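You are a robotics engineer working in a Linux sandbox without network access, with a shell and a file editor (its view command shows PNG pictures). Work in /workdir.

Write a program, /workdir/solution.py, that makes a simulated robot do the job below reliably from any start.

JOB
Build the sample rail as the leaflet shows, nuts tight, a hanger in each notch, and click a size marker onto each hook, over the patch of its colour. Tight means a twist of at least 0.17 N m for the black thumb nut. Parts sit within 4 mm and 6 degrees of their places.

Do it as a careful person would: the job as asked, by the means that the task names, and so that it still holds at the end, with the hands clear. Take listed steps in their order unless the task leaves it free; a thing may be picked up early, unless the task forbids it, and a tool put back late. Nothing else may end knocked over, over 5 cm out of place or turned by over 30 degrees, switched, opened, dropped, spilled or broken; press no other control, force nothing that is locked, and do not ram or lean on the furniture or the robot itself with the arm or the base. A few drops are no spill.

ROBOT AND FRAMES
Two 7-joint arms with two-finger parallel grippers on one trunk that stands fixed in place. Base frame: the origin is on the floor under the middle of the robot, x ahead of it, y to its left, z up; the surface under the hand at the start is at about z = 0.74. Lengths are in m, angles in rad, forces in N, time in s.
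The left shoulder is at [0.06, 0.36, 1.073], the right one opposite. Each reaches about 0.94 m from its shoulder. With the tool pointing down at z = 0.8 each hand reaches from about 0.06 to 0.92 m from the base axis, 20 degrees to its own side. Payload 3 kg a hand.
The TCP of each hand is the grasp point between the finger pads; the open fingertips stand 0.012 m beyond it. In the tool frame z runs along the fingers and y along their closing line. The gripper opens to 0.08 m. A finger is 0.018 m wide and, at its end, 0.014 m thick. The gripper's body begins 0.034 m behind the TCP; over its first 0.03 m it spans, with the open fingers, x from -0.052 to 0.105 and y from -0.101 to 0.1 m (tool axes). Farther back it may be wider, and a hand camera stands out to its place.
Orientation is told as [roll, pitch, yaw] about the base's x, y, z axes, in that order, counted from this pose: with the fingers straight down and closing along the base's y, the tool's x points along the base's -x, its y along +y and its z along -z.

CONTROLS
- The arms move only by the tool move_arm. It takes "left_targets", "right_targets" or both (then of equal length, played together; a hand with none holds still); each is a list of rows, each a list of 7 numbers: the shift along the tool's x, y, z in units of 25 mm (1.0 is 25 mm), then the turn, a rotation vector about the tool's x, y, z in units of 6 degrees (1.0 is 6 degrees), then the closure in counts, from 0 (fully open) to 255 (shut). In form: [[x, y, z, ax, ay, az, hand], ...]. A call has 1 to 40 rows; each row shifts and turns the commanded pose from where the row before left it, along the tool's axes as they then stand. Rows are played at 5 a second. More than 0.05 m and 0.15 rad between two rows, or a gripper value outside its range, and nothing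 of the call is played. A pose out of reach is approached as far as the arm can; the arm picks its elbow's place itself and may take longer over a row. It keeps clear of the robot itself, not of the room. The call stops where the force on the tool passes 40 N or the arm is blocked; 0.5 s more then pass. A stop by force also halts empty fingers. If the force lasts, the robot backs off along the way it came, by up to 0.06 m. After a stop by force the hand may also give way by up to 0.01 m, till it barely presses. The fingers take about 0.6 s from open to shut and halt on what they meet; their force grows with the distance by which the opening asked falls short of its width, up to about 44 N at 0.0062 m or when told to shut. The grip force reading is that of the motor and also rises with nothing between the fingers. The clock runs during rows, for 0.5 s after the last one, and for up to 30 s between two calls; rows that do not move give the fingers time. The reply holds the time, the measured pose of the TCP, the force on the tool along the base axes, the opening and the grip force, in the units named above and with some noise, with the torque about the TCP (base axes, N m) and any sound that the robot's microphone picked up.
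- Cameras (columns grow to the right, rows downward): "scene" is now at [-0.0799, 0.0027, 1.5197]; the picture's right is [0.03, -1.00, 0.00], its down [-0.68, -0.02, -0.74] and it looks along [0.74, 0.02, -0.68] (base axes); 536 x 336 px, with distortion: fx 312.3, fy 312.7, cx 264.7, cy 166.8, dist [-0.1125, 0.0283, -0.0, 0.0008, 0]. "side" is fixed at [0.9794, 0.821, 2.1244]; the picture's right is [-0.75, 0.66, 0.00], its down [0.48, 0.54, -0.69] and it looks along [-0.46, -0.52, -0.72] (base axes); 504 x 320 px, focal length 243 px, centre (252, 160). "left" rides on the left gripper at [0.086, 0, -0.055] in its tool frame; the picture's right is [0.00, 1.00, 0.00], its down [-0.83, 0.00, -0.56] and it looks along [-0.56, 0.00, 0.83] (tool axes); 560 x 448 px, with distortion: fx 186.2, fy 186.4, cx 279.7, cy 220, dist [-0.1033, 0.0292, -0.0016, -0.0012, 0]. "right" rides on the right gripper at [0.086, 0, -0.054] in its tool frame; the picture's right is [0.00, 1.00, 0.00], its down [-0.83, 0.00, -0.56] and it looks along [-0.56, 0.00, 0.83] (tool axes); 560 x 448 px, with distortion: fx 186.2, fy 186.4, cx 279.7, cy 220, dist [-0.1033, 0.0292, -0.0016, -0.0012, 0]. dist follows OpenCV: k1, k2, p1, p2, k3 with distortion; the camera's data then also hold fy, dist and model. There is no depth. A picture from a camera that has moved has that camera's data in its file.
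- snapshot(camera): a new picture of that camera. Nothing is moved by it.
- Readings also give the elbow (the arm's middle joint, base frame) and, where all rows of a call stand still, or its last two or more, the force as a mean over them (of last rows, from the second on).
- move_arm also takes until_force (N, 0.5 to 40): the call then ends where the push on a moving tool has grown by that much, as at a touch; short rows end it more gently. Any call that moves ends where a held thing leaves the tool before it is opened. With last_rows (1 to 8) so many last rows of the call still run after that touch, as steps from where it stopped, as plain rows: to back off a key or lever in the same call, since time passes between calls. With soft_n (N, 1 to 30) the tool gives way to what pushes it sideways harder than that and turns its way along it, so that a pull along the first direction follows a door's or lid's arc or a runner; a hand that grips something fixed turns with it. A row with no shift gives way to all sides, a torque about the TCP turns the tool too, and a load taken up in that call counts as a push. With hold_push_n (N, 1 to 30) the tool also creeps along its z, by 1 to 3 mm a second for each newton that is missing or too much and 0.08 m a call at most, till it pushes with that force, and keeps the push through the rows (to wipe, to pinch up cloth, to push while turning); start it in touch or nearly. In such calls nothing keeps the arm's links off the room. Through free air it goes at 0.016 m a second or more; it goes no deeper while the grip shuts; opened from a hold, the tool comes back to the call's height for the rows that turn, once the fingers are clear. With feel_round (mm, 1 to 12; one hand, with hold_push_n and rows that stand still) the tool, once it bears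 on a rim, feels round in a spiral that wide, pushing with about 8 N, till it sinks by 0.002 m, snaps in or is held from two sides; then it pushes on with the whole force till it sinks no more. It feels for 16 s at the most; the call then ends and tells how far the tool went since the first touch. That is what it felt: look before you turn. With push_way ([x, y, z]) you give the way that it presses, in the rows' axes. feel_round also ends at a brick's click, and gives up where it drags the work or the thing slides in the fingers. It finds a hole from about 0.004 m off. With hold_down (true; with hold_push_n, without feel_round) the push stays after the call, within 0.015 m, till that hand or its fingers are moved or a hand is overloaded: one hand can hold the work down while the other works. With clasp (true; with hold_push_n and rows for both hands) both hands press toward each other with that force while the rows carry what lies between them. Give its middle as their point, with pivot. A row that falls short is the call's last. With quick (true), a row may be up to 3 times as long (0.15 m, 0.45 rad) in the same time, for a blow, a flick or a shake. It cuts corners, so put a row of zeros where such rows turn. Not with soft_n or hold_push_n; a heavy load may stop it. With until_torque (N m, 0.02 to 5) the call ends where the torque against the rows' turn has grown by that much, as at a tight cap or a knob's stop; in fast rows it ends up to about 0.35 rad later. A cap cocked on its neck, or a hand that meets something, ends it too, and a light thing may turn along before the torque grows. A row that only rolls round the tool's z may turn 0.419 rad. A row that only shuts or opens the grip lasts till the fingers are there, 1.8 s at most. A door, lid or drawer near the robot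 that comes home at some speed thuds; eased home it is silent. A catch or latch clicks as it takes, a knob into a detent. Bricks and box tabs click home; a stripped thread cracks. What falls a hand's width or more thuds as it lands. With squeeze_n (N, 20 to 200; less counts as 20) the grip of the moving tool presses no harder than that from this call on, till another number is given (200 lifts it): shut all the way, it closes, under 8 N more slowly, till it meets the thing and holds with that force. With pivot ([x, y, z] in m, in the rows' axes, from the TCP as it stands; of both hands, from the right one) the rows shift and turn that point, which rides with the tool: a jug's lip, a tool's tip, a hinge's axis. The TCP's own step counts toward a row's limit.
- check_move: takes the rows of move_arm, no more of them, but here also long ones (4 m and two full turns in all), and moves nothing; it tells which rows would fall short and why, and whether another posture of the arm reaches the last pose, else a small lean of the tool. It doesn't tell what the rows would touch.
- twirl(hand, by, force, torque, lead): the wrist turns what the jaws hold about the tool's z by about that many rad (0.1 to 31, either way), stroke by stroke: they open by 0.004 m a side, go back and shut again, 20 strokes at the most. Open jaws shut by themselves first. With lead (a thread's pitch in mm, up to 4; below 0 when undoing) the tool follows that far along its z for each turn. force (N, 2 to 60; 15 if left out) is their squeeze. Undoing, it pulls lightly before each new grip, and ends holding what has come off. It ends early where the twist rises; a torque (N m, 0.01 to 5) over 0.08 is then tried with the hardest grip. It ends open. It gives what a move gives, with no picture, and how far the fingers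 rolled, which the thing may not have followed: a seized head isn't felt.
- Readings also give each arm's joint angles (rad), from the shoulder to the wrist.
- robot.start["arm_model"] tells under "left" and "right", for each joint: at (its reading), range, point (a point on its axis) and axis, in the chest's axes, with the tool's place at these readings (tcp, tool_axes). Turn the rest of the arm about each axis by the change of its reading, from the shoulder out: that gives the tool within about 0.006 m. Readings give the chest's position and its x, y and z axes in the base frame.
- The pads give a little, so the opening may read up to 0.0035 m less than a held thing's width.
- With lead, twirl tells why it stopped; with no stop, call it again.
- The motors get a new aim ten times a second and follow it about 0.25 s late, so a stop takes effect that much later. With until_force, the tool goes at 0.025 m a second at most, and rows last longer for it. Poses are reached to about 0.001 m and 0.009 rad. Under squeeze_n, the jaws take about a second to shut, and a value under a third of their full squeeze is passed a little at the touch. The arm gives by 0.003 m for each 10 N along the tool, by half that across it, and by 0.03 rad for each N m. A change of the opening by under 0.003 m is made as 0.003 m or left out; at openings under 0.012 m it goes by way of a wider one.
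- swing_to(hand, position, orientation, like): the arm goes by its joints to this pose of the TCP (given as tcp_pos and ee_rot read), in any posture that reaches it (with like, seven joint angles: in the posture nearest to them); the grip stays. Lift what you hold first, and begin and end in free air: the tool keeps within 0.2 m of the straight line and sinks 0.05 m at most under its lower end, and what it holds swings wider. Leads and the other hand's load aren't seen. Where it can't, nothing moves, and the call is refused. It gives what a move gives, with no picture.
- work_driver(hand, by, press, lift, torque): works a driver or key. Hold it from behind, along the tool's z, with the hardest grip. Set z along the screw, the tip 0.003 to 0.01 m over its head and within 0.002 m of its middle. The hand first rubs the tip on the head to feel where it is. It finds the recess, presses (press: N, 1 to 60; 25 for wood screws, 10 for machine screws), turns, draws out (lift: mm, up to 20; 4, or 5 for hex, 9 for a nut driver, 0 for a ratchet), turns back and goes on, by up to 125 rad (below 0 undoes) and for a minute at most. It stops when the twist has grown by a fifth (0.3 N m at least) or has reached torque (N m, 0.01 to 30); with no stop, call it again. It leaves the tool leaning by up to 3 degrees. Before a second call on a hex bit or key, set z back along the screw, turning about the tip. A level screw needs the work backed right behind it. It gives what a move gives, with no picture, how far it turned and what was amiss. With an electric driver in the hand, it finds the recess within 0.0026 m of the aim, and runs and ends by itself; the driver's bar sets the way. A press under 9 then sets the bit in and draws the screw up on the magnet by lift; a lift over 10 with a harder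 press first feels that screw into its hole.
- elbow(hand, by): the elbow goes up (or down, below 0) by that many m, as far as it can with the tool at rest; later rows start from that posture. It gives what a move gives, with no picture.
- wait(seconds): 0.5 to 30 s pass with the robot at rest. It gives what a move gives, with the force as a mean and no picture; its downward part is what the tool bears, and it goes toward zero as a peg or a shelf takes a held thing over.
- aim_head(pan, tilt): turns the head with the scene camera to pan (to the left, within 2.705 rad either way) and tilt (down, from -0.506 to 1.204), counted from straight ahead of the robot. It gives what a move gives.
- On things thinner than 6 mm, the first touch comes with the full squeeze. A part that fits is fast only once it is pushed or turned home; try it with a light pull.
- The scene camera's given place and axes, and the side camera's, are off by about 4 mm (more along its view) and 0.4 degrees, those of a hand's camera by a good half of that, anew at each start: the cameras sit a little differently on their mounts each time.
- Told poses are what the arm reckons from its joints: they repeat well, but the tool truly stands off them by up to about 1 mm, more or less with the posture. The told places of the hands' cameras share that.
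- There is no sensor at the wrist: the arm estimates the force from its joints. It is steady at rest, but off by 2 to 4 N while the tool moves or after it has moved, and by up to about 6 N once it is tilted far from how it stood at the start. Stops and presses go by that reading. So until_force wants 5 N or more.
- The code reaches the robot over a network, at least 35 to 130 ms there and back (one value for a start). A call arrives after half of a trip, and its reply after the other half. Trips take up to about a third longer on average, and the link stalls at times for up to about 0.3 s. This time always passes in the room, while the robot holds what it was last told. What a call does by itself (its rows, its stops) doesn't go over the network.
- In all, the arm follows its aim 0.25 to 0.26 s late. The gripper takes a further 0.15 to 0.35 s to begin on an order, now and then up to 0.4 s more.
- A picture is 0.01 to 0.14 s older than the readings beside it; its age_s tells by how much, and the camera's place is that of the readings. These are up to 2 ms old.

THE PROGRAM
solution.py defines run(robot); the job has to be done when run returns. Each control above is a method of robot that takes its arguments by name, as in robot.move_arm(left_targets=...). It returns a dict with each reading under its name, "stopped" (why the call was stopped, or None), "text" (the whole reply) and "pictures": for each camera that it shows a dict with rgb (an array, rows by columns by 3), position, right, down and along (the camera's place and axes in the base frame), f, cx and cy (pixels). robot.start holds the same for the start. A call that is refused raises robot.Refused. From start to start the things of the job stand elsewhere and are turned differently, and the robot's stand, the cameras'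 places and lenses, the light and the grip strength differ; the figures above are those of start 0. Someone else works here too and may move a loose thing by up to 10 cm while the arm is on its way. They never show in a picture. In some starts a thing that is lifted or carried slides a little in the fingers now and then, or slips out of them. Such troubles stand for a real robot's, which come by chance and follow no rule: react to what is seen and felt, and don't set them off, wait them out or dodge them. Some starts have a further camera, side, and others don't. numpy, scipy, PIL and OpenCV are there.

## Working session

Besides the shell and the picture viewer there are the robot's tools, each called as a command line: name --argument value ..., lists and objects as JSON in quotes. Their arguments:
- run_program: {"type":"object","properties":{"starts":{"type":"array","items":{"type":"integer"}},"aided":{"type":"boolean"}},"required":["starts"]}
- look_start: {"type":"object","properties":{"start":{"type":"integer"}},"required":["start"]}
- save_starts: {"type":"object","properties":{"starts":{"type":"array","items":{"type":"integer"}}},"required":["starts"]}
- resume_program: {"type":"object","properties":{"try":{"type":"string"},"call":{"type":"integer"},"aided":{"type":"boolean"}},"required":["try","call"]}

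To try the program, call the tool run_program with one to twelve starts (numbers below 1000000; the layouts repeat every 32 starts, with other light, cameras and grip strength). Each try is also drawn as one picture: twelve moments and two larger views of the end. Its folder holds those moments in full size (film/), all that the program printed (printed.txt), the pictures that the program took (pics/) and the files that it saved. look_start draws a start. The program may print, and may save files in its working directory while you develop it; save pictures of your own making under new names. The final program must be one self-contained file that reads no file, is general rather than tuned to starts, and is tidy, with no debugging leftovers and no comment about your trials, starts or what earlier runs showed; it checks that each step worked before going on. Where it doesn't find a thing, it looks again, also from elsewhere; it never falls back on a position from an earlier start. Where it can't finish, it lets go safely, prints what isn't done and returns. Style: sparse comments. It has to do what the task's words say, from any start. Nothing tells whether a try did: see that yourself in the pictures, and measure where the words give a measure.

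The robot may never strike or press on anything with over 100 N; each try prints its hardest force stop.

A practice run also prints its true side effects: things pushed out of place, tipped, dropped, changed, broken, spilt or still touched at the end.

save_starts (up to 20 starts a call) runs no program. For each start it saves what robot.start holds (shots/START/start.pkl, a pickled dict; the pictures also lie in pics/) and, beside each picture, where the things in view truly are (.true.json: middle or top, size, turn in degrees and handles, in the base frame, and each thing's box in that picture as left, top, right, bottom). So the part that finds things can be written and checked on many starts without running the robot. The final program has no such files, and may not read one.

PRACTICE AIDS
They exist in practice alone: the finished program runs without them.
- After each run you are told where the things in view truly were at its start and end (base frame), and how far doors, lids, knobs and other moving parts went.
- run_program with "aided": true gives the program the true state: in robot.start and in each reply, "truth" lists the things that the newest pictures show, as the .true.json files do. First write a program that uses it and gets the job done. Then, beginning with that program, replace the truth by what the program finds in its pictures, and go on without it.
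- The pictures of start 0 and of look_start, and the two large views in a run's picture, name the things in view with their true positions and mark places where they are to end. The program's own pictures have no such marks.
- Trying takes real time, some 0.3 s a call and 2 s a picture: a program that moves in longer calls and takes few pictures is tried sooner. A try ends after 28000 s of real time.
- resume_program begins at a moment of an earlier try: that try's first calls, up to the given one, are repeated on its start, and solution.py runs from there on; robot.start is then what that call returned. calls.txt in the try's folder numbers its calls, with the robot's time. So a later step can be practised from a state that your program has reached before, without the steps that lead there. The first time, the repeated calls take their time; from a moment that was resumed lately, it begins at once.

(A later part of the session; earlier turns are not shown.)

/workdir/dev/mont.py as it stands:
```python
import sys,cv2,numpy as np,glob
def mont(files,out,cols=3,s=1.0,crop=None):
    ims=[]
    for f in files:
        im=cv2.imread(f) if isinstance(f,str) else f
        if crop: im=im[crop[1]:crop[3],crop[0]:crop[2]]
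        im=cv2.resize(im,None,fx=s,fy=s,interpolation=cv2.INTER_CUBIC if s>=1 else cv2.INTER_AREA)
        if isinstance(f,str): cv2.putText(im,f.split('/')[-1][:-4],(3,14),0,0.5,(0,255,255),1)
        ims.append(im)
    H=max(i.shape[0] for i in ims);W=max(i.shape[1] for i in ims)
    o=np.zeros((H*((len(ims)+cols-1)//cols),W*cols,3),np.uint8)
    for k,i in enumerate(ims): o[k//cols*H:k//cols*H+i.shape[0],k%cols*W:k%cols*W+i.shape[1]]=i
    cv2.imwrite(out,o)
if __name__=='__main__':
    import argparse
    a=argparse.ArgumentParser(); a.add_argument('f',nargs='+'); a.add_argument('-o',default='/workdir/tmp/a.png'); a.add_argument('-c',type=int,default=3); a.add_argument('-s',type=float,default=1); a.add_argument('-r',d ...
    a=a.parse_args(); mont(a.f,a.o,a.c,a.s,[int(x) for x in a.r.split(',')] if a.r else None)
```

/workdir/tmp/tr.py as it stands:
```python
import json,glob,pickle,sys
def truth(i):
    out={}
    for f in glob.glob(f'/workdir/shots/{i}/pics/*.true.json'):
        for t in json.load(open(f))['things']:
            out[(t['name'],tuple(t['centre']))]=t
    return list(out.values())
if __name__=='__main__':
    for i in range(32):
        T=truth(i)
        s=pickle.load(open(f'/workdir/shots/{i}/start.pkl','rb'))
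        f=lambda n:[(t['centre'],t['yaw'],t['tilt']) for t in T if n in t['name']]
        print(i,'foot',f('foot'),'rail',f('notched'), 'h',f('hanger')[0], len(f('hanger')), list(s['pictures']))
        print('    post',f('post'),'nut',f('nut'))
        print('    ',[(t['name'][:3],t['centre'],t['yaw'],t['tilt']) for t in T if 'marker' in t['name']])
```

View /workdir/tmp/a.png

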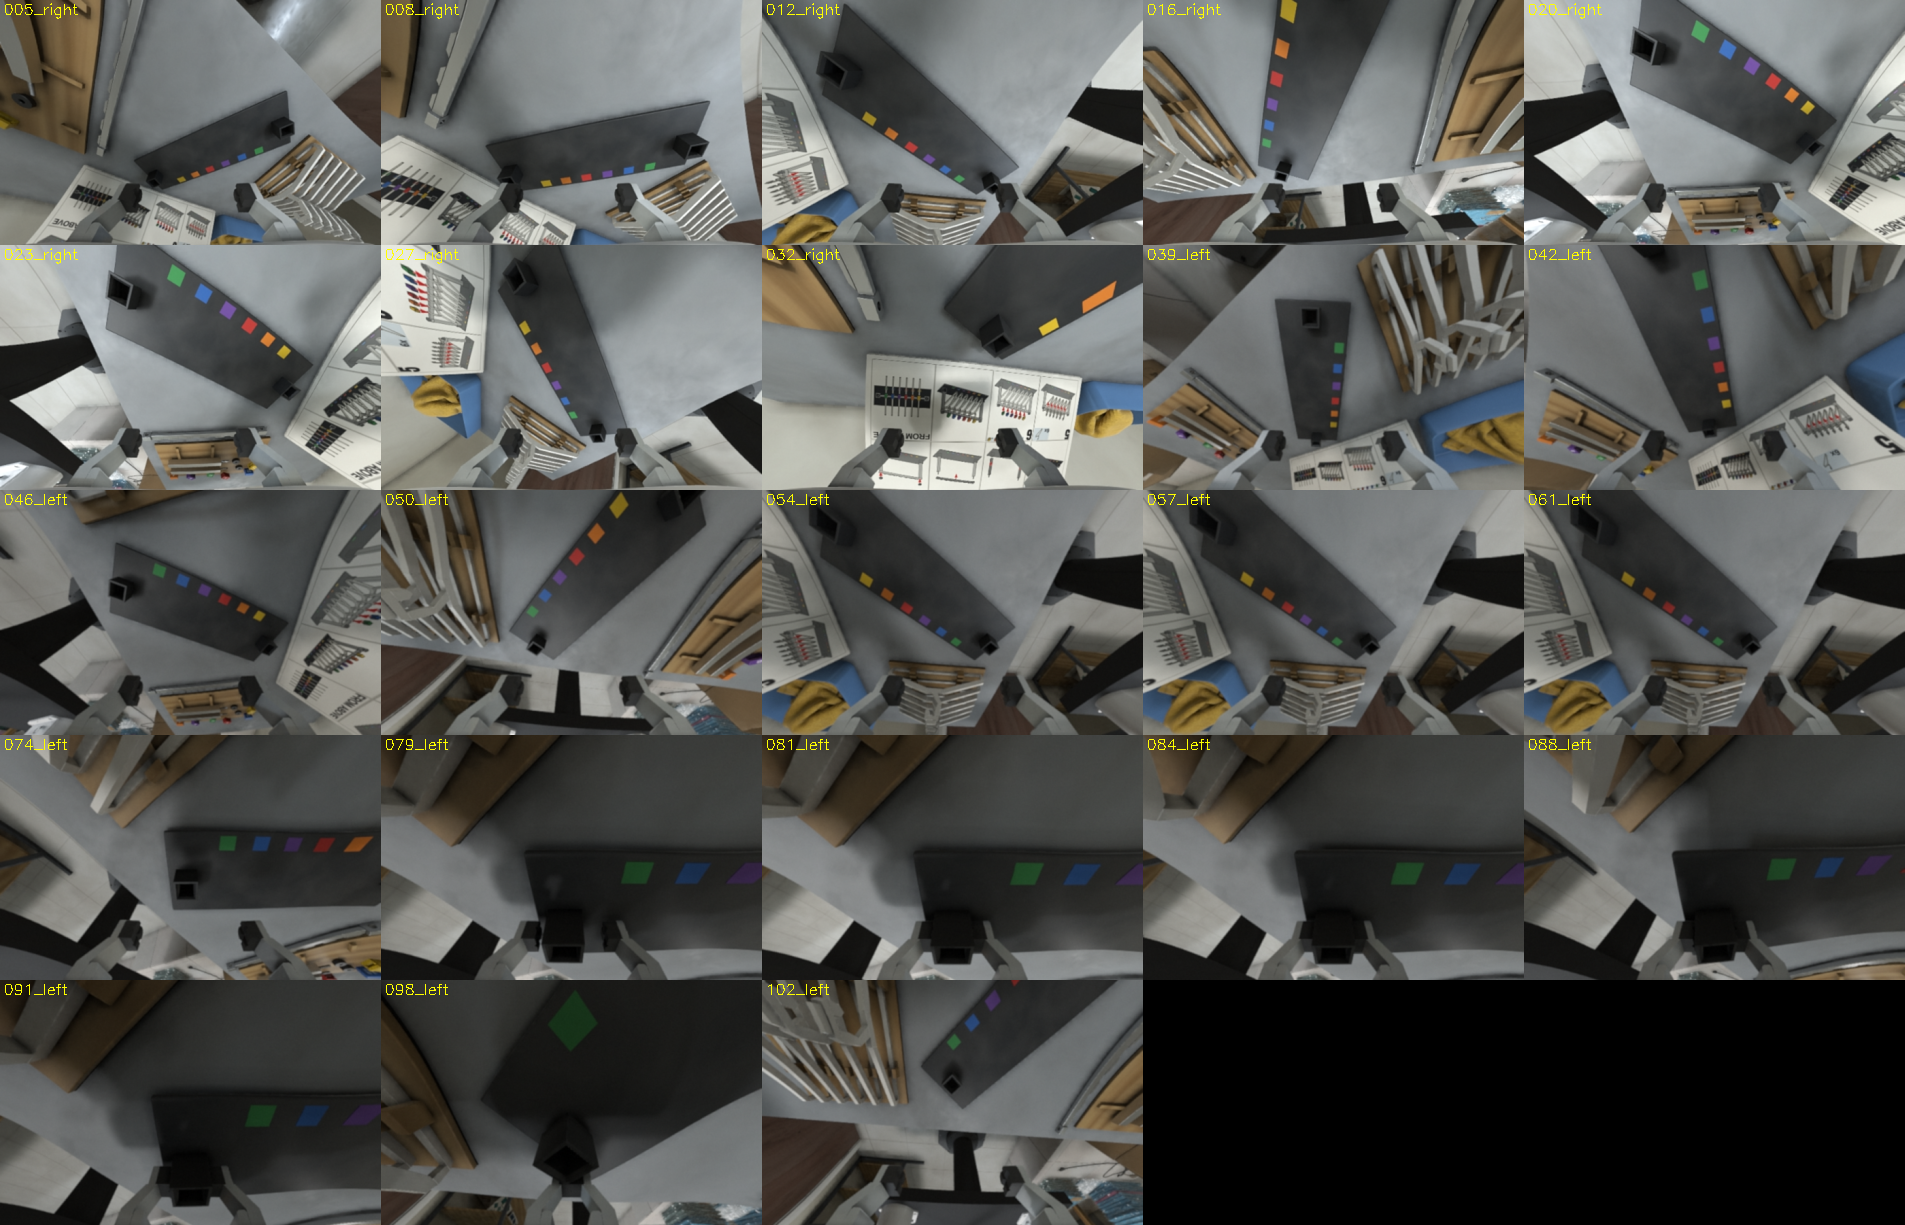

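```bash
cd /workdir
cat > dev/dv.py <<'E'
import json,glob,cv2,numpy as np,sys
from scipy.spatial.transform import Rotation as Rot
from scipy.optimize import least_squares
sys.path.insert(0,'/workdir/dev')
from mont import mont
def load(f):
    d=json.load(open(f[:-4]+'.json')); d['rgb']=cv2.imread(f)[:,:,::-1].copy(); d['file']=f
    return d
class Cam:
    def __init__(s,d,corr=None):
        s.d=d; s.rgb=d['rgb']; R=np.array([d['right'],d['down'],d['along']],float).T
        u,_,v=np.linalg.svd(R); s.R=u@v; s.p=np.array(d['position'],float)
        if corr is not None:
            s.p=s.p+s.R@corr[:3]; s.R=s.R@Rot.from_rotvec(corr[3:]).as_matrix()
        s.f=np.array([d['f'],d.get('fy',d['f'])]); s.c=np.array([d['cx'],d['cy']]); s.k=np.array(d.get('dist',[0]*5),float)
    def dist(s,x,y):
        k1,k2,p1,p2,k3=s.k; r=x*x+y*y; g=1+r*(k1+r*(k2+r*k3))
        return x*g+2*p1*x*y+p2*(r+2*x*x), y*g+p1*(r+2*y*y)+2*p2*x*y
    def px(s,P):
        q=(np.asarray(P)-s.p)@s.R; z=np.maximum(q[...,2],1e-4)
        return np.stack(s.dist(q[...,0]/z,q[...,1]/z),-1)*s.f+s.c
    def ray(s,uv):
        t=(np.asarray(uv,float)-s.c)/s.f; x=t.copy()
        for _ in range(40): x=x+0.7*(t-np.stack(s.dist(x[...,0],x[...,1]),-1))
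        return np.concatenate([x,np.ones_like(x[...,:1])],-1)@s.R.T
    def hit(s,uv,z):
        r=s.ray(uv); return s.p+r*((z-s.p[2])/r[...,2:])
    def rect(s,o,ex,ey,xr,yr,res):
        X,Y=np.meshgrid(np.arange(xr[0],xr[1]+1e-9,res),np.arange(yr[1],yr[0]-1e-9,-res))
        P=np.array(o)+X[...,None]*np.array(ex)+Y[...,None]*np.array(ey); uv=s.px(P).astype(np.float32)
        return cv2.remap(s.rgb,uv[...,0],uv[...,1],cv2.INTER_CUBIC)
def grid(im,xr,yr,res,step=0.01,gain=1):
    im=np.ascontiguousarray(np.clip(im[:,:,::-1].astype(float)*gain,0,255).astype(np.uint8)); o=im.copy()
    for x in np.arange(np.ceil(xr[0]/step),xr[1]/step+1e-6):
        u=int(round((x*step-xr[0])/res)); cv2.line(o,(u,0),(u,im.shape[0]),(255,255,0),1); cv2.putText(im,str(int(round(x*step*1000))),(u+2,12),0,0.4,(0,255,255),1);cv2.putText(o,str(int(round(x*step*1000))),(u+2,12),0,0.4,(0,255,255),1)
    for y in np.arange(np.ceil(yr[0]/step),yr[1]/step+1e-6):
        v=int(round((yr[1]-y*step)/res)); cv2.line(o,(0,v),(im.shape[1],v),(255,255,0),1); cv2.putText(im,str(int(round(y*step*1000))),(2,v-2),0,0.4,(0,255,255),1);cv2.putText(o,str(int(round(y*step*1000))),(2,v-2),0,0.4,(0,255,255),1)
    return cv2.addWeighted(im,0.7,o,0.3,0)
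E
cat > tmp/ba.py <<'E'
import sys; sys.path.insert(0,'/workdir/dev')
from dv import *
fs=[f for f in sorted(glob.glob('runs/005_start0/pics/*.png'))[4:] if int(f.split('/')[-1][:3])<=74]+['runs/004_start0/pics/%s.png'%n for n in '023_right 025_right 030_left 033_left 040_left'.split()]
def P(pose,g):
    a=pose[2]; u=np.array([np.cos(a),np.sin(a),0]); v=np.array([-u[1],u[0],0])
    return np.array([pose[0],pose[1],pose[3]])+(np.arange(6)[:,None]-2.5)*g[0]*u+g[1]*v
pose=np.array([0.762,0.08,np.radians(147),0.747]); g=[0.036,-0.045]
obs=[]
for f in fs:
    c=Cam(load(f)); h=f.split('_')[-1][:-4]
    for k,p in enumerate(P(pose,g)):
        uv=c.px(p)
        if not(15<uv[0]<545 and 15<uv[1]<330): continue
        im=c.rect(p,[1,0,0],[0,1,0],(-.019,.019),(-.019,.019),0.00025).astype(float)
        ch=im.max(2)-im.min(2); top=np.percentile(ch,90)
        w=np.clip((ch/top-0.3)/0.4,0,1)
        n,lab,st,cen=cv2.connectedComponentsWithStats((w>0).astype(np.uint8)); l=lab[76,76]
        if l==0: continue
        w*=lab==l; A=w.sum()*0.25**2
        Y,X=np.mgrid[:w.shape[0],:w.shape[1]]
        q=p+np.array([(X*w).sum()/w.sum()-76,76-(Y*w).sum()/w.sum(),0])*0.00025
        if 150<A<330: obs.append((c.d,h,k,c.px(q),A))
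print(len(obs),np.median([o[4] for o in obs])**.5)
def res(x):
    Pp=P(x[:4],[x[4],-0.045]); out=[]
    for d,h,k,uv,A in obs:
        out.append(Cam(d,x[5:11] if h=='left' else x[11:17]).px(Pp[k])-uv+x[17:19])
    return np.concatenate(out+[x[17:19]*W])
for W in (100,0.01):
  r=least_squares(res,np.r_[pose,0.036,np.zeros(14)],loss='soft_l1',f_scale=0.5,x_scale=0.01)
  np.set_printoptions(precision=5,suppress=True); print(r.x[:5],np.degrees(r.x[2]),r.x[5:11],r.x[11:17],r.x[17:],np.sqrt(np.mean(r.fun**2)),np.median(abs(r.fun)))
  if W==100: np.save('tmp/corr0.npy',r.x)
E
python3 tmp/ba.py; python3 -c "
import sys; sys.path.insert(0,'tmp')
from tr import *
print([sorted(set(t['yaw'] for t in truth(i) if 'hanger' in t['name'])) for i in range(32)])
print([(t['name'],t['foot_top_z']) for t in truth(5)][:5])"
```

```text
61 17.82256122799106
[0.7624  0.08065 2.5731  0.75105 0.03984] 147.42777360341668 [-0.00027  0.0017   0.00215 -0.00032 -0.00185 -0.00634] [ 0.00197  0.00132 -0.00165 -0.00196  0.00683  0.00206] [-0.00002 -0.00002] 0.24846781096160914 0.12530382361211423
[0.7624  0.08065 2.57309 0.75096 0.03985] 147.427354696534 [-0.00041  0.00141  0.00225  0.00049 -0.00226 -0.00614] [ 0.00182  0.00109 -0.0015  -0.00064  0.00656  0.00214] [-0.19358 -0.39899] 0.24330787072433765 0.13002597156363235
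[[1.0], [-14.0], [-10.0], [-1.0], [19.0], [-14.0], [3.0], [-11.0], [-6.0], [12.0], [3.0], [-19.0], [-12.0], [17.0], [-11.0], [-1.0], [18.0], [10.0], [-2.0], [9.0], [-19.0], [5.0], [16.0], [-7.0], [-2.0], [-18.0], [-6.0], [-12.0], [19.0], [-9.0], [15.0], [10.0]]
[('rail foot', [0.74, 0.779]), ('rail post', [0.756, 0.774]), ('rail post', [0.756, 0.774]), ('notched rail', [0.756, 0.774]), ('small hanger', [0.748, 0.877])]
```

```bash
cd /workdir; cat > tmp/m1.py <<'E'
import sys; sys.path.insert(0,'/workdir/dev')
from dv import *
x=np.load('tmp/corr0.npy'); C={'left':x[5:11],'right':x[11:17]}
def cam(f): return Cam(load(f),C[f.split('_')[-1][:-4]])
a=x[2]; u=np.array([np.cos(a),np.sin(a),0]); v=np.array([-u[1],u[0],0])
if __name__=='__main__':
  ims=[]
  for f,z,xr,yr in [('runs/004_start0/pics/023_right.png',0.7505,(0.075,0.185),(-0.07,0.07)),('runs/004_start0/pics/023_right.png',0.779,(0.075,0.185),(-0.07,0.07)),('runs/005_start0/pics/012_right.png',0.7505,(-0.185,-0.075),(-0.07,0.07)),('runs/005_start0/pics/012_right.png',0.779,(-0.185,-0.075),(-0.07,0.07))]:
    ims.append(grid(cam(f).rect([x[0],x[1],z],u,v,xr,yr,0.00025),xr,yr,0.00025,gain=1.8))
  top=np.hstack(ims)
  c=cam('runs/004_start0/pics/020_right.png'); xr=(0.56,0.90); yr=(-0.155,-0.12)
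  b=grid(c.rect([0,0,0.756],[1,0,0],[0,1,0],xr,yr,0.0002),xr,yr,0.0002)
  c=cam('runs/004_start0/pics/035_left.png'); xr=(-0.135,0.135); yr=(0.74,0.89)
  h=grid(c.rect([0.738,0.2695,0],[1,0,0],[0,0,1],xr,yr,0.0002),xr,yr,0.0002,gain=1.3)
  W=max(i.shape[1] for i in (top,b,h))
  cv2.imwrite('tmp/a.png',np.vstack([np.pad(i,((0,4),(0,W-i.shape[1]),(0,0))) for i in (top,b,h)]))
E
python3 tmp/m1.py
```

```text
(no output)
```

View /workdir/tmp/a.png

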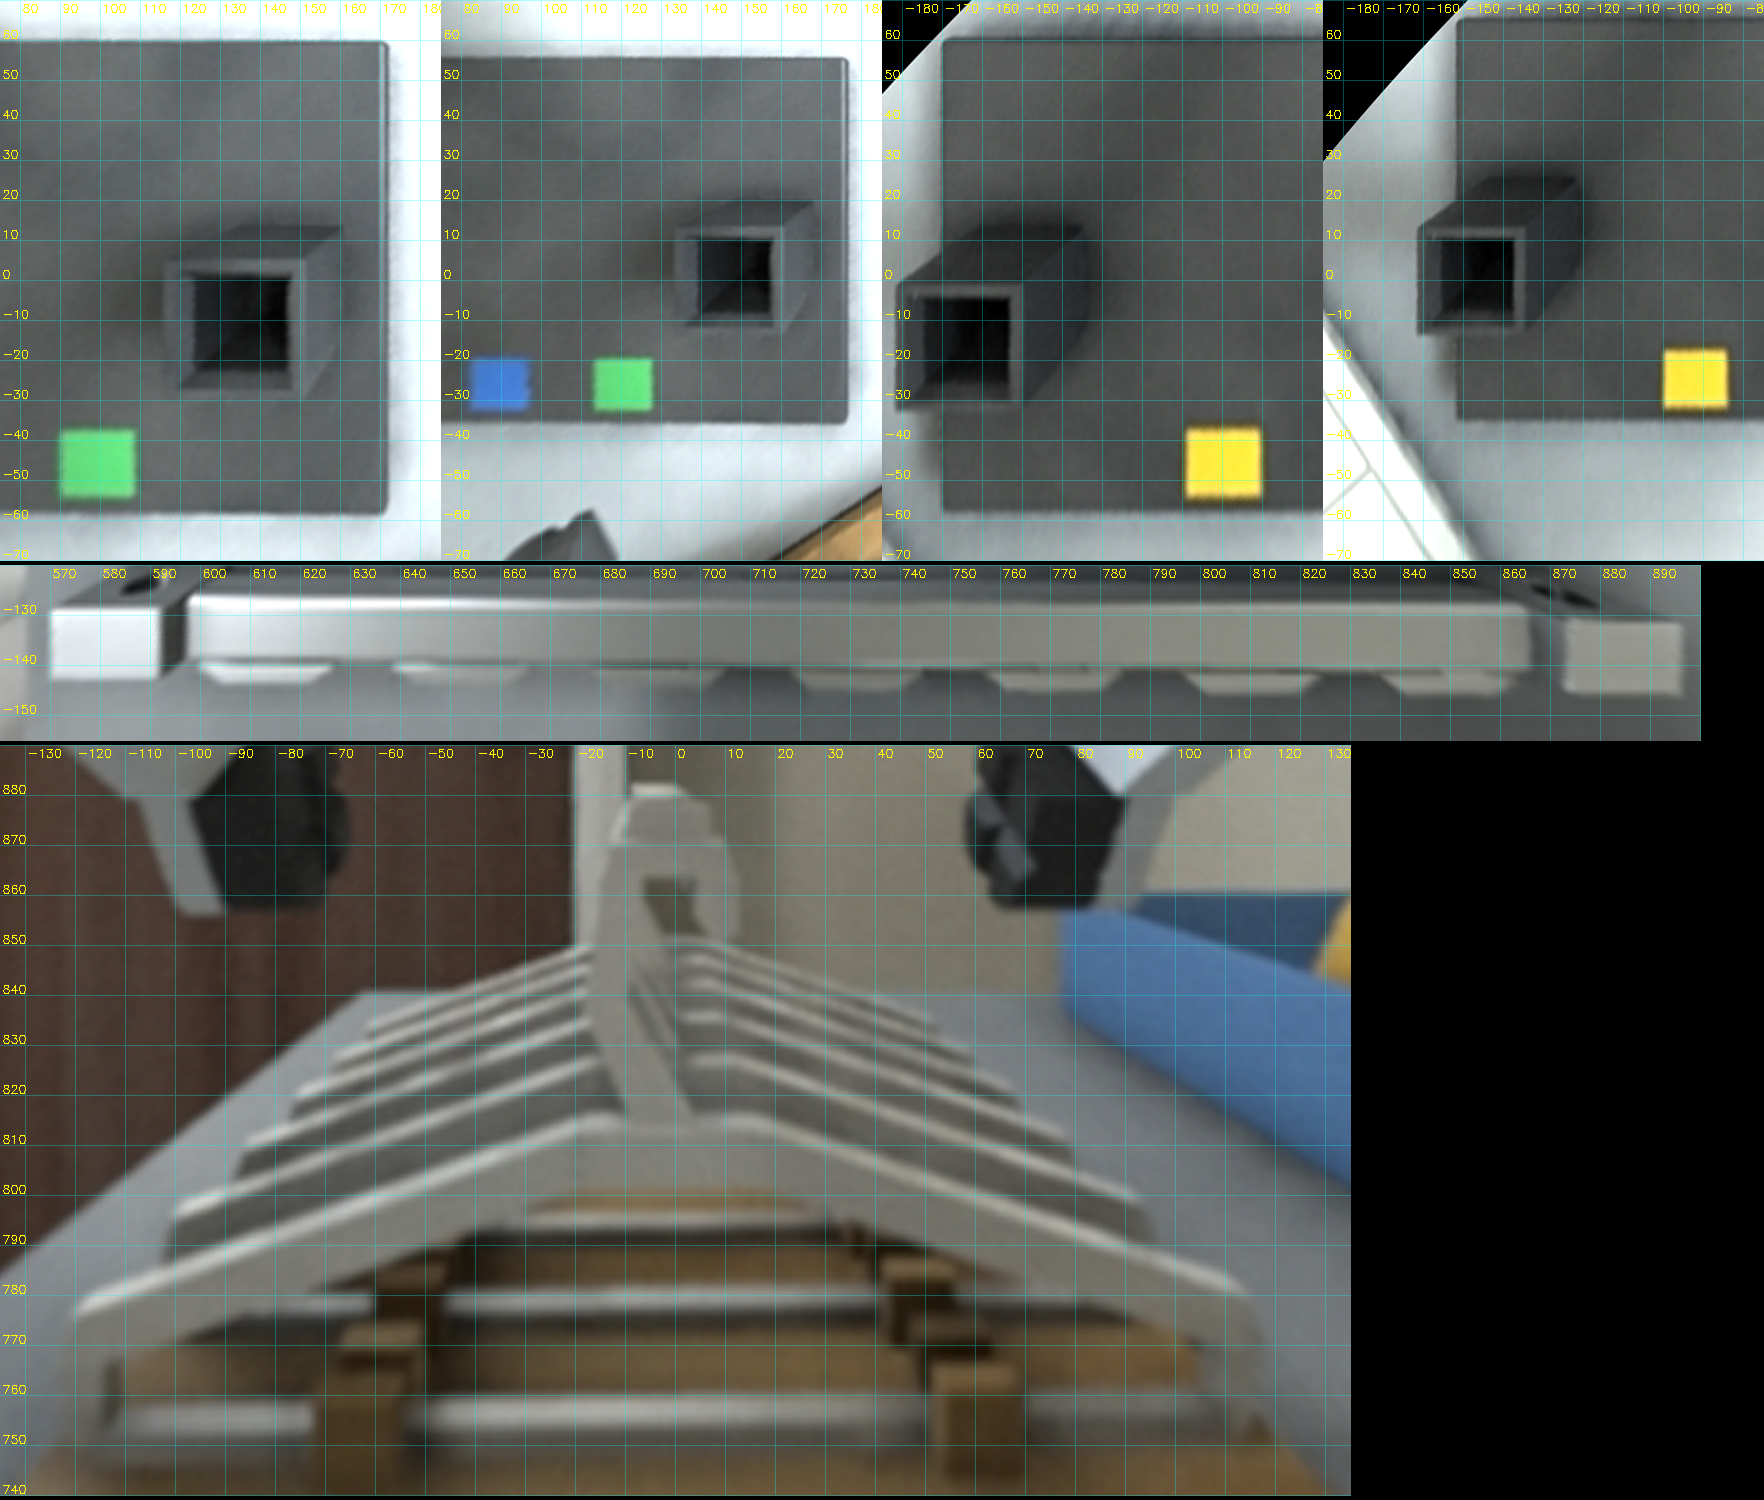

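```bash
cd /workdir
cat > dev/lib1.py <<'E'
import numpy as np, cv2, time, pickle
from scipy.spatial.transform import Rotation as Rot
R0=np.diag([-1.,1,-1]); rad=np.radians
def rot(v): return Rot.from_rotvec(np.array(v,float)).as_matrix()
def rpy2R(r): return Rot.from_euler('xyz',r).as_matrix()@R0
def R2rpy(R): return Rot.from_matrix(R@R0.T).as_euler('xyz')
def ori(yaw=0,pitch=0,roll=0): return rpy2R(np.radians([roll,pitch,yaw]))
def wrap(a): return (a+np.pi)%(2*np.pi)-np.pi
SH={'left':np.array([.06,.36,1.073]),'right':np.array([.06,-.36,1.073])}
def split(h,p,R):
    z=R[:,2]; ax=np.cross([0,0,-1.],z); n=np.linalg.norm(ax)
    sw=ax/n*np.arctan2(n,-z[2]) if n>1e-9 else np.zeros(3)
    M=rot(sw).T@R@R0.T; mid=np.arctan2(p[1]-SH[h][1],p[0]-.06)+(rad(45) if h=='right' else -rad(45))
    return sw,mid+wrap(np.arctan2(M[1,0],M[0,0])-mid)
class Bot:
    def __init__(s,robot):
        s.r=robot; s.last=robot.start; s.g={h:(0 if s.last[h+'_finger_gap']>0.075 else 255) for h in SH}
        s.cmd={h:s.pose(h) for h in SH}
    def pose(s,h): return np.array(s.last[h+'_tcp_pos']),rpy2R(s.last[h+'_ee_rot'])
    def rows(s,h,p,R,step=0.04,astep=0.13,start=None):
        p0,Ra=start or s.cmd[h]; p=np.array(p,float)
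        w0,y0=split(h,p0,Ra); w1,y1=split(h,p,R)
        n=max(1,int(np.ceil(max(np.linalg.norm(p-p0)/step,(np.linalg.norm(w1-w0)+abs(y1-y0))/astep))))
        rows=[];Rc=Ra
        for i in range(1,n+1):
            t=i/n; Rn=rot(w0+t*(w1-w0))@rot([0,0,y0+t*(y1-y0)])@R0
            rows.append([*(Rc.T@(p-p0)/n/0.025),*(Rot.from_matrix(Rc.T@Rn).as_rotvec()/rad(6)),s.g[h]]); Rc=Rn
        return [[float(x) for x in r] for r in rows]
    def go(s,h,p=None,R=None,step=0.04,astep=0.13,g=None,hold=0,**k):
        if R is None: R=s.cmd[h][1]
        if p is None: p=s.cmd[h][0]
        if g is not None: s.g[h]=g
        rows=s.rows(h,p,R,step,astep)+[[0,0,0,0,0,0,s.g[h]]]*hold
        s.cmd[h]=(np.array(p,float),R)
        for i in range(0,len(rows),40):
            s.last=s.r.move_arm(**{h+'_targets':rows[i:i+40]},**k)
            if s.last['stopped'] or 'out of reach' in s.last['text']: s.cmd[h]=s.pose(h); break
        return s.last
    def snap(s,c):
        r=s.r.snapshot(camera=c); s.last=r; return r['pictures'][c]
    def show(s,h,tag=''):
        r=s.last; p,R=s.pose(h); pc,Rc=s.cmd[h]
        known=('time','left_','right_','chest','head','left joints','right joints')
        print(tag,r['time'],r[h+'_tcp_pos'],'e',np.round((p-pc)*1e3,1),np.round(Rot.from_matrix(R@Rc.T).as_rotvec()*1e3).astype(int),'F',r[h+'_ft_force'],r[h+'_wrist_torque'],'g',r[h+'_finger_gap'],r[h+'_gripper_force'],[l for l in r['text'].split('\n') if not l.startswith(known)])
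    def tr(s,name):
        for t in s.last.get('truth',[]):
            if name in t['name']: print('   T',t['name'],t['centre'],t['yaw'],t['tilt'])
E
cat dev/lib1.py > solution.py; cat >> solution.py <<'E'
def run(robot):
    b=Bot(robot)
    b.go('left',[0.6,0.36,1.1],ori(0))
    rng=np.random.default_rng(0)
    for i in range(8):
        b.go('right',np.array([0.65,-0.25,0.95])+rng.uniform(-.1,.1,3),ori(rng.uniform(-50,50))); b.show('right')
        b.last=robot.wait(seconds=0.6); b.show('right','   w')
    p=b.cmd['right'][0]
    for i in [1,2,3,4,3,2,1,0]:
        b.go('right',p+i*np.array([.0003,0.0003,0.0003])); b.show('right','small')
    b.go('right',[0.6,-0.35,1.0],ori(0))
    h='left'
    b.go(h,[0.738,0.273,0.92],ori(1),g=190)
    b.go(h,[0.738,0.273,0.872],step=0.01); b.snap(h)
    b.go(h,g=255,hold=2); b.show(h); b.snap(h)
    b.go(h,[0.738,0.273,0.98],step=0.02); b.show(h)
    b.go(h,[0.74,0.10,0.95],ori(0)); b.show(h); b.snap(h)
    Rr=ori(90,-50)
    for d in (0.10,0.04):
        b.go('right',[0.74,0.10-d-0.03,0.86],Rr); b.show('right'); b.snap('right')
    b.go('right',[0.74,-0.1,0.95],Rr)
    b.go('right',[0.74,-0.1,0.95],ori(-90,0))
    b.go('right',[0.74,-0.04,0.96],ori(-90,60)); b.show('right'); b.snap('right')
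    b.go('right',[0.74,0.02,0.92],ori(-90,75)); b.show('right'); b.snap('right')
    b.go('right',[0.6,-0.3,1.0],ori(0))
    b.go(h,[0.738,0.273,0.98],ori(1))
    b.go(h,[0.738,0.273,0.873],step=0.01); b.go(h,g=190,hold=1); b.go(h,[0.738,0.273,0.98])
    b.go(h,[0.80,0.15,0.95],ori(-15,-30),g=0)
    for p,R in [([0.95,0.14,0.84],ori(-15,-45)),([0.97,0.16,0.83],ori(-12,-45))]:
        b.go(h,p,R); b.show(h); b.snap(h)
E
```

```text
(no output)
```

run_program --starts '[0]' --aided true

```text
start 0: the program ran to its end; ended at 83 s after 54 calls; force stops 0; side effects: none; picture: runs/006_start0/film.png
truly, at the start (base frame, m): rail foot middle [0.762, 0.08, 0.759], turned 147.0 degrees; rail post middle [0.713, -0.25, 0.765], turned -90.0 degrees; rail post middle [0.713, -0.298, 0.765], turned -90.0 degrees; notched rail middle [0.731, -0.137, 0.749], turned -1.0 degrees; small hanger middle [0.734, 0.453, 0.812], turned 1.0 degrees; small hanger middle [0.734, 0.417, 0.812], turned 1.0 degrees; small hanger middle [0.735, 0.381, 0.812], turned 1.0 degrees; small hanger middle [0.736, 0.345, 0.812], turned 1.0 degrees; small hanger middle [0.737, 0.309, 0.812], turned 1.0 degrees; small hanger middle [0.738, 0.273, 0.812], turned 1.0 degrees; black thumb nut middle [0.832, -0.273, 0.754], turned -174.0 degrees; black thumb nut middle [0.85, -0.321, 0.754], turned -88.0 degrees; yellow size marker middle [0.897, -0.314, 0.756], turned 62.0 degrees; orange size marker middle [0.62, -0.355, 0.758], turned 0.0 degrees; red size marker middle [0.808, -0.382, 0.756], turned -32.0 degrees; purple size marker middle [0.68, -0.369, 0.756], turned -45.0 degrees
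truly, at the end (base frame, m): rail foot middle [0.762, 0.08, 0.759], turned 147.0 degrees; rail post middle [0.713, -0.25, 0.765], turned -90.0 degrees; rail post middle [0.713, -0.298, 0.765], turned -90.0 degrees; notched rail middle [0.731, -0.137, 0.749], turned -1.0 degrees; small hanger middle [0.734, 0.453, 0.812], turned 1.0 degrees; small hanger middle [0.734, 0.417, 0.812], turned 1.0 degrees; small hanger middle [0.735, 0.381, 0.812], turned 1.0 degrees; small hanger middle [0.736, 0.345, 0.812], turned 1.0 degrees; small hanger middle [0.737, 0.309, 0.812], turned 1.0 degrees; small hanger middle [0.737, 0.273, 0.812], turned 1.0 degrees; black thumb nut middle [0.832, -0.273, 0.754], turned -174.0 degrees; black thumb nut middle [0.85, -0.321, 0.754], turned -88.0 degrees; yellow size marker middle [0.897, -0.314, 0.756], turned 62.0 degrees; orange size marker middle [0.62, -0.355, 0.758], turned 0.0 degrees; red size marker middle [0.808, -0.382, 0.756], turned -32.0 degrees; purple size marker middle [0.68, -0.369, 0.756], turned -45.0 degrees
.0802 0.0 []
 26.5 [0.6865, -0.2192, 0.9885] e [-0.6  0.7  0.8] [-3  1 -1] F [-1.2, 1.2, 0.1] [-0.28, -0.09, 0.17] g 0.0802 0.0 []
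   w 27.7 [0.6864, -0.2192, 0.9888] e [-0.7  0.7  1.1] [-2  0  2] F [-0.9, 1.0, -0.1] [-0.23, -0.05, 0.17] g 0.0802 0.0 []
small 28.5 [0.687, -0.2193, 0.9886] e [-0.4  0.3  0.6] [-2  0  2] F [-0.7, 0.4, 0.0] [-0.25, -0.07, 0.17] g 0.0802 0.0 []
small 29.4 [0.687, -0.2192, 0.9889] e [-0.7  0.1  0.6] [-2  0  2] F [-0.3, 0.7, 0.0] [-0.32, -0.06, 0.18] g 0.0802 0.1 []
small 30.1 [0.6878, -0.2185, 0.9893] e [-0.2  0.5  0.7] [-3  1  2] F [-1.6, 1.5, -0.5] [-0.44, -0.2, 0.1] g 0.0802 0.1 []
small 31.0 [0.6878, -0.2178, 0.9896] e [-0.5  0.9  0.7] [-2  0  2] F [-1.5, 1.7, -0.3] [-0.47, -0.07, 0.08] g 0.0802 0.1 []
small 31.8 [0.6878, -0.2178, 0.9895] e [-0.2  1.2  0.9] [-2  0  2] F [-1.4, 1.7, -0.3] [-0.48, -0.07, 0.09] g 0.0802 0.0 []
small 32.6 [0.6878, -0.2188, 0.9897] e [0.1 0.5 1.4] [-2  0  2] F [-0.9, 1.1, 0.4] [-0.41, 0.0, 0.08] g 0.0802 0.0 []
small 33.4 [0.6878, -0.2187, 0.9897] e [0.4 0.9 1.7] [-2  0  2] F [-0.8, 1.1, 0.4] [-0.41, 0.01, 0.08] g 0.0802 0.0 []
small 34.2 [0.687, -0.2195, 0.9886] e [-0.1  0.4  0.9] [-2  0  2] F [-1.1, 0.7, 1.3] [-0.23, -0.15, 0.1] g 0.0802 0.0 []
 41.0 [0.7378, 0.2731, 0.872] e [-0.2  0.1  0. ] [4 2 2] F [-0.4, -0.9, 0.0] [0.09, 0.02, 0.09] g 0.0065 43.8 []
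 43.2 [0.7378, 0.2734, 0.98] e [-0.2  0.4  0. ] [4 2 2] F [0.6, -1.1, -0.9] [0.25, 0.09, -0.04] g 0.0065 43.8 []
 44.8 [0.7399, 0.1008, 0.9504] e [-0.1  0.8  0.4] [ 0 -2  0] F [1.2, -0.4, -1.6] [0.15, 0.24, -0.03] g 0.0065 43.8 []
 49.4 [0.7399, -0.0292, 0.8616] e [-0.1  0.8  1.6] [-2 -3  3] F [-0.3, 0.3, -0.7] [-0.07, 0.09, 0.12] g 0.0802 0.1 []
 50.5 [0.74, 0.0301, 0.8617] e [0.  0.1 1.7] [-4 -1  0] F [-1.4, -0.2, -0.1] [-0.14, -0.08, -0.05] g 0.0802 0.0 []
 62.2 [0.7402, -0.0391, 0.9611] e [0.2 0.9 1.1] [ 2  3 -3] F [0.0, 0.5, -3.9] [0.19, -0.06, 0.26] g 0.0802 0.1 []
 64.3 [0.7403, 0.0207, 0.9216] e [0.3 0.7 1.6] [-1  4 -1] F [-1.6, 0.9, -0.6] [-0.03, 0.05, -0.14] g 0.0802 0.1 []
 81.4 [0.9463, 0.1425, 0.8421] e [0. 0. 0.] [0 0 0] F [-0.2, -2.4, -1.5] [0.2, -0.14, 0.27] g 0.0802 0.1 ['left hand out of reach, approached as far as the arm can: row 5 (row 5: the arm is stretched; short by 0.004 m and 0.0 rad)']
 83.1 [0.9462, 0.1422, 0.8421] e [0. 0. 0.] [0 0 0] F [0.0, -0.7, -1.0] [0.11, -0.09, 0.12] g 0.0802 0.1 ['left hand out of reach, approached as far as the arm can: row 1 (row 1: the arm is stretched; short by 0.031 m and 0.052 rad)']
```

```bash
cd /workdir; d=$(ls -d runs/* | tail -1); head -24 $d/printed.txt | cut -c1-100; ls $d/pics/*.png | tail -n +5 > tmp/l; python3 dev/mont.py $(cat tmp/l) -c 3 -s 1.1 -r 0,0,560,360
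```

```text
 3.6 [0.6776, -0.296, 0.8589] e [0.2 0.  0.7] [ 0  0 -2] F [-1.3, 0.3, 0.0] [-0.21, -0.14, 0.2] g 0.
   w 4.8 [0.6772, -0.2961, 0.8587] e [-0.2 -0.1  0.5] [ 1 -1  1] F [-1.3, 1.0, -0.4] [-0.24, -0.2, 0
 7.5 [0.7131, -0.1664, 0.9717] e [0.4 1.  0.4] [-4  1  6] F [-1.1, -1.0, -0.3] [-0.19, -0.09, -0.09]
   w 8.7 [0.7132, -0.1667, 0.9717] e [0.5 0.7 0.4] [-2 -1  1] F [-1.1, -1.1, -0.2] [-0.19, -0.08, -0
 11.4 [0.6584, -0.1622, 1.0132] e [-0.3  0.8  0. ] [ 0 -3 -1] F [-0.8, 1.0, -1.5] [-0.28, 0.02, 0.14
   w 12.7 [0.6583, -0.1624, 1.0133] e [-0.4  0.6  0.1] [ 0 -3  1] F [-0.4, 0.8, -0.5] [-0.18, 0.1, 0
 14.3 [0.7219, -0.3427, 0.9963] e [0.4 0.6 0.4] [6 1 1] F [-2.9, 0.1, -0.1] [0.08, -0.14, 0.05] g 0.
   w 15.5 [0.7217, -0.3426, 0.9963] e [0.2 0.7 0.4] [ 3  1 -3] F [-3.3, -1.5, 0.2] [0.19, -0.08, -0.
 16.9 [0.7224, -0.2414, 0.9111] e [-0.2  0.3  1.2] [-2  0  2] F [-1.4, 1.1, 0.9] [-0.18, -0.11, -0.0
   w 18.1 [0.7224, -0.2411, 0.9109] e [-0.2  0.6  1. ] [0 0 0] F [-0.6, 1.8, 0.5] [-0.28, -0.03, 0.0
 20.1 [0.5555, -0.3249, 0.9842] e [-0.2  0.2  0.1] [ 4  1 -2] F [-0.5, 0.9, -0.4] [-0.07, -0.1, -0.0
   w 21.3 [0.5556, -0.3248, 0.9843] e [-0.1  0.3  0.2] [ 4  1 -2] F [-1.2, 0.6, -0.1] [-0.02, -0.19,
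 23.1 [0.6731, -0.2727, 1.0504] e [0.  0.6 1. ] [-3  0  0] F [-1.4, 0.2, -0.6] [-0.17, -0.25, -0.13]
   w 24.3 [0.673, -0.2727, 1.0504] e [-0.1  0.6  1. ] [-1 -1 -3] F [-0.2, 0.2, 0.9] [-0.23, -0.09, -
 26.5 [0.6865, -0.2192, 0.9885] e [-0.6  0.7  0.8] [-3  1 -1] F [-1.2, 1.2, 0.1] [-0.28, -0.09, 0.17
   w 27.7 [0.6864, -0.2192, 0.9888] e [-0.7  0.7  1.1] [-2  0  2] F [-0.9, 1.0, -0.1] [-0.23, -0.05,
small 28.5 [0.687, -0.2193, 0.9886] e [-0.4  0.3  0.6] [-2  0  2] F [-0.7, 0.4, 0.0] [-0.25, -0.07, 
small 29.4 [0.687, -0.2192, 0.9889] e [-0.7  0.1  0.6] [-2  0  2] F [-0.3, 0.7, 0.0] [-0.32, -0.06, 
small 30.1 [0.6878, -0.2185, 0.9893] e [-0.2  0.5  0.7] [-3  1  2] F [-1.6, 1.5, -0.5] [-0.44, -0.2,
small 31.0 [0.6878, -0.2178, 0.9896] e [-0.5  0.9  0.7] [-2  0  2] F [-1.5, 1.7, -0.3] [-0.47, -0.07
small 31.8 [0.6878, -0.2178, 0.9895] e [-0.2  1.2  0.9] [-2  0  2] F [-1.4, 1.7, -0.3] [-0.48, -0.07
small 32.6 [0.6878, -0.2188, 0.9897] e [0.1 0.5 1.4] [-2  0  2] F [-0.9, 1.1, 0.4] [-0.41, 0.0, 0.08
small 33.4 [0.6878, -0.2187, 0.9897] e [0.4 0.9 1.7] [-2  0  2] F [-0.8, 1.1, 0.4] [-0.41, 0.01, 0.0
small 34.2 [0.687, -0.2195, 0.9886] e [-0.1  0.4  0.9] [-2  0  2] F [-1.1, 0.7, 1.3] [-0.23, -0.15, 
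```

View /workdir/tmp/a.png

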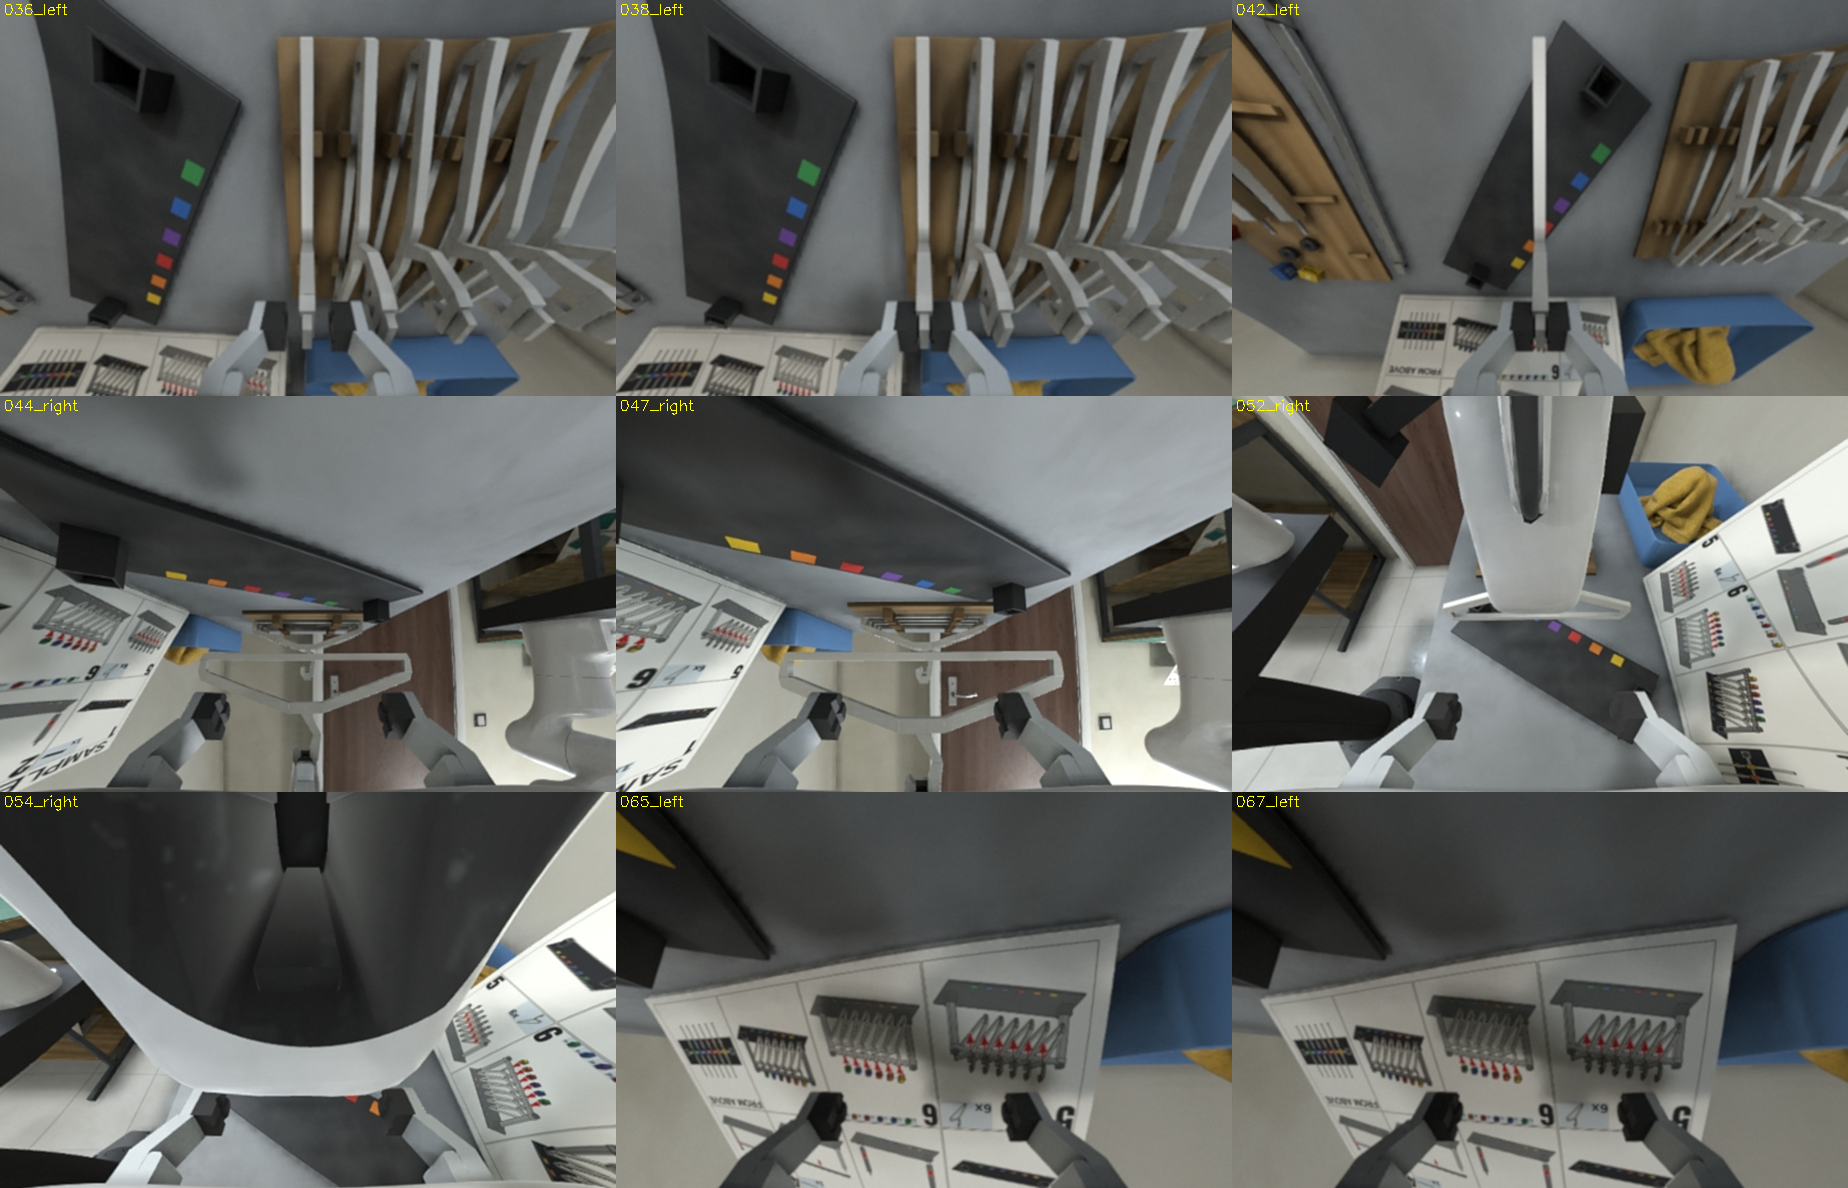

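```bash
cd /workdir
cat > tmp/m2.py <<'E'
from m1 import *
d='runs/006_start0/pics/'
c=cam(d+'047_right.png'); xr=(-0.13,0.13); yr=(0.74,0.885)
h=grid(c.rect([0.740,0.1008,0.0784],[1,0,0],[0,0,1],xr,yr,0.0002),xr,yr,0.0002,gain=1.2)
c=cam(d+'044_right.png'); xr=(-0.035,0.035)
h2=grid(c.rect([0.740,0.1008,0.0784],[1,0,0],[0,0,1],xr,yr,0.0002),xr,yr,0.0002,gain=1.2)
a=cv2.imread(d+'065_left.png')[::-1,::-1][160:300,110:470]
a=cv2.resize(np.clip(a*1.6,0,255).astype(np.uint8),None,fx=5,fy=5,interpolation=cv2.INTER_LANCZOS4)
ims=[np.hstack([h,h2]),a]; W=max(i.shape[1] for i in ims)
cv2.imwrite('tmp/a.png',np.vstack([np.pad(i,((0,4),(0,W-i.shape[1]),(0,0))) for i in ims]))
E
PYTHONPATH=tmp python3 tmp/m2.py
```

```text
Traceback (most recent call last):
  File "/workdir/tmp/m2.py", line 1, in <module>
    from m1 import *
  File "/workdir/tmp/m1.py", line 2, in <module>
    from dv import *
  File "/workdir/dev/dv.py", line 1, in <module>
    import json,glob,cv2,numpy as np,sys
ModuleNotFoundError: No module named 'cv2'
```

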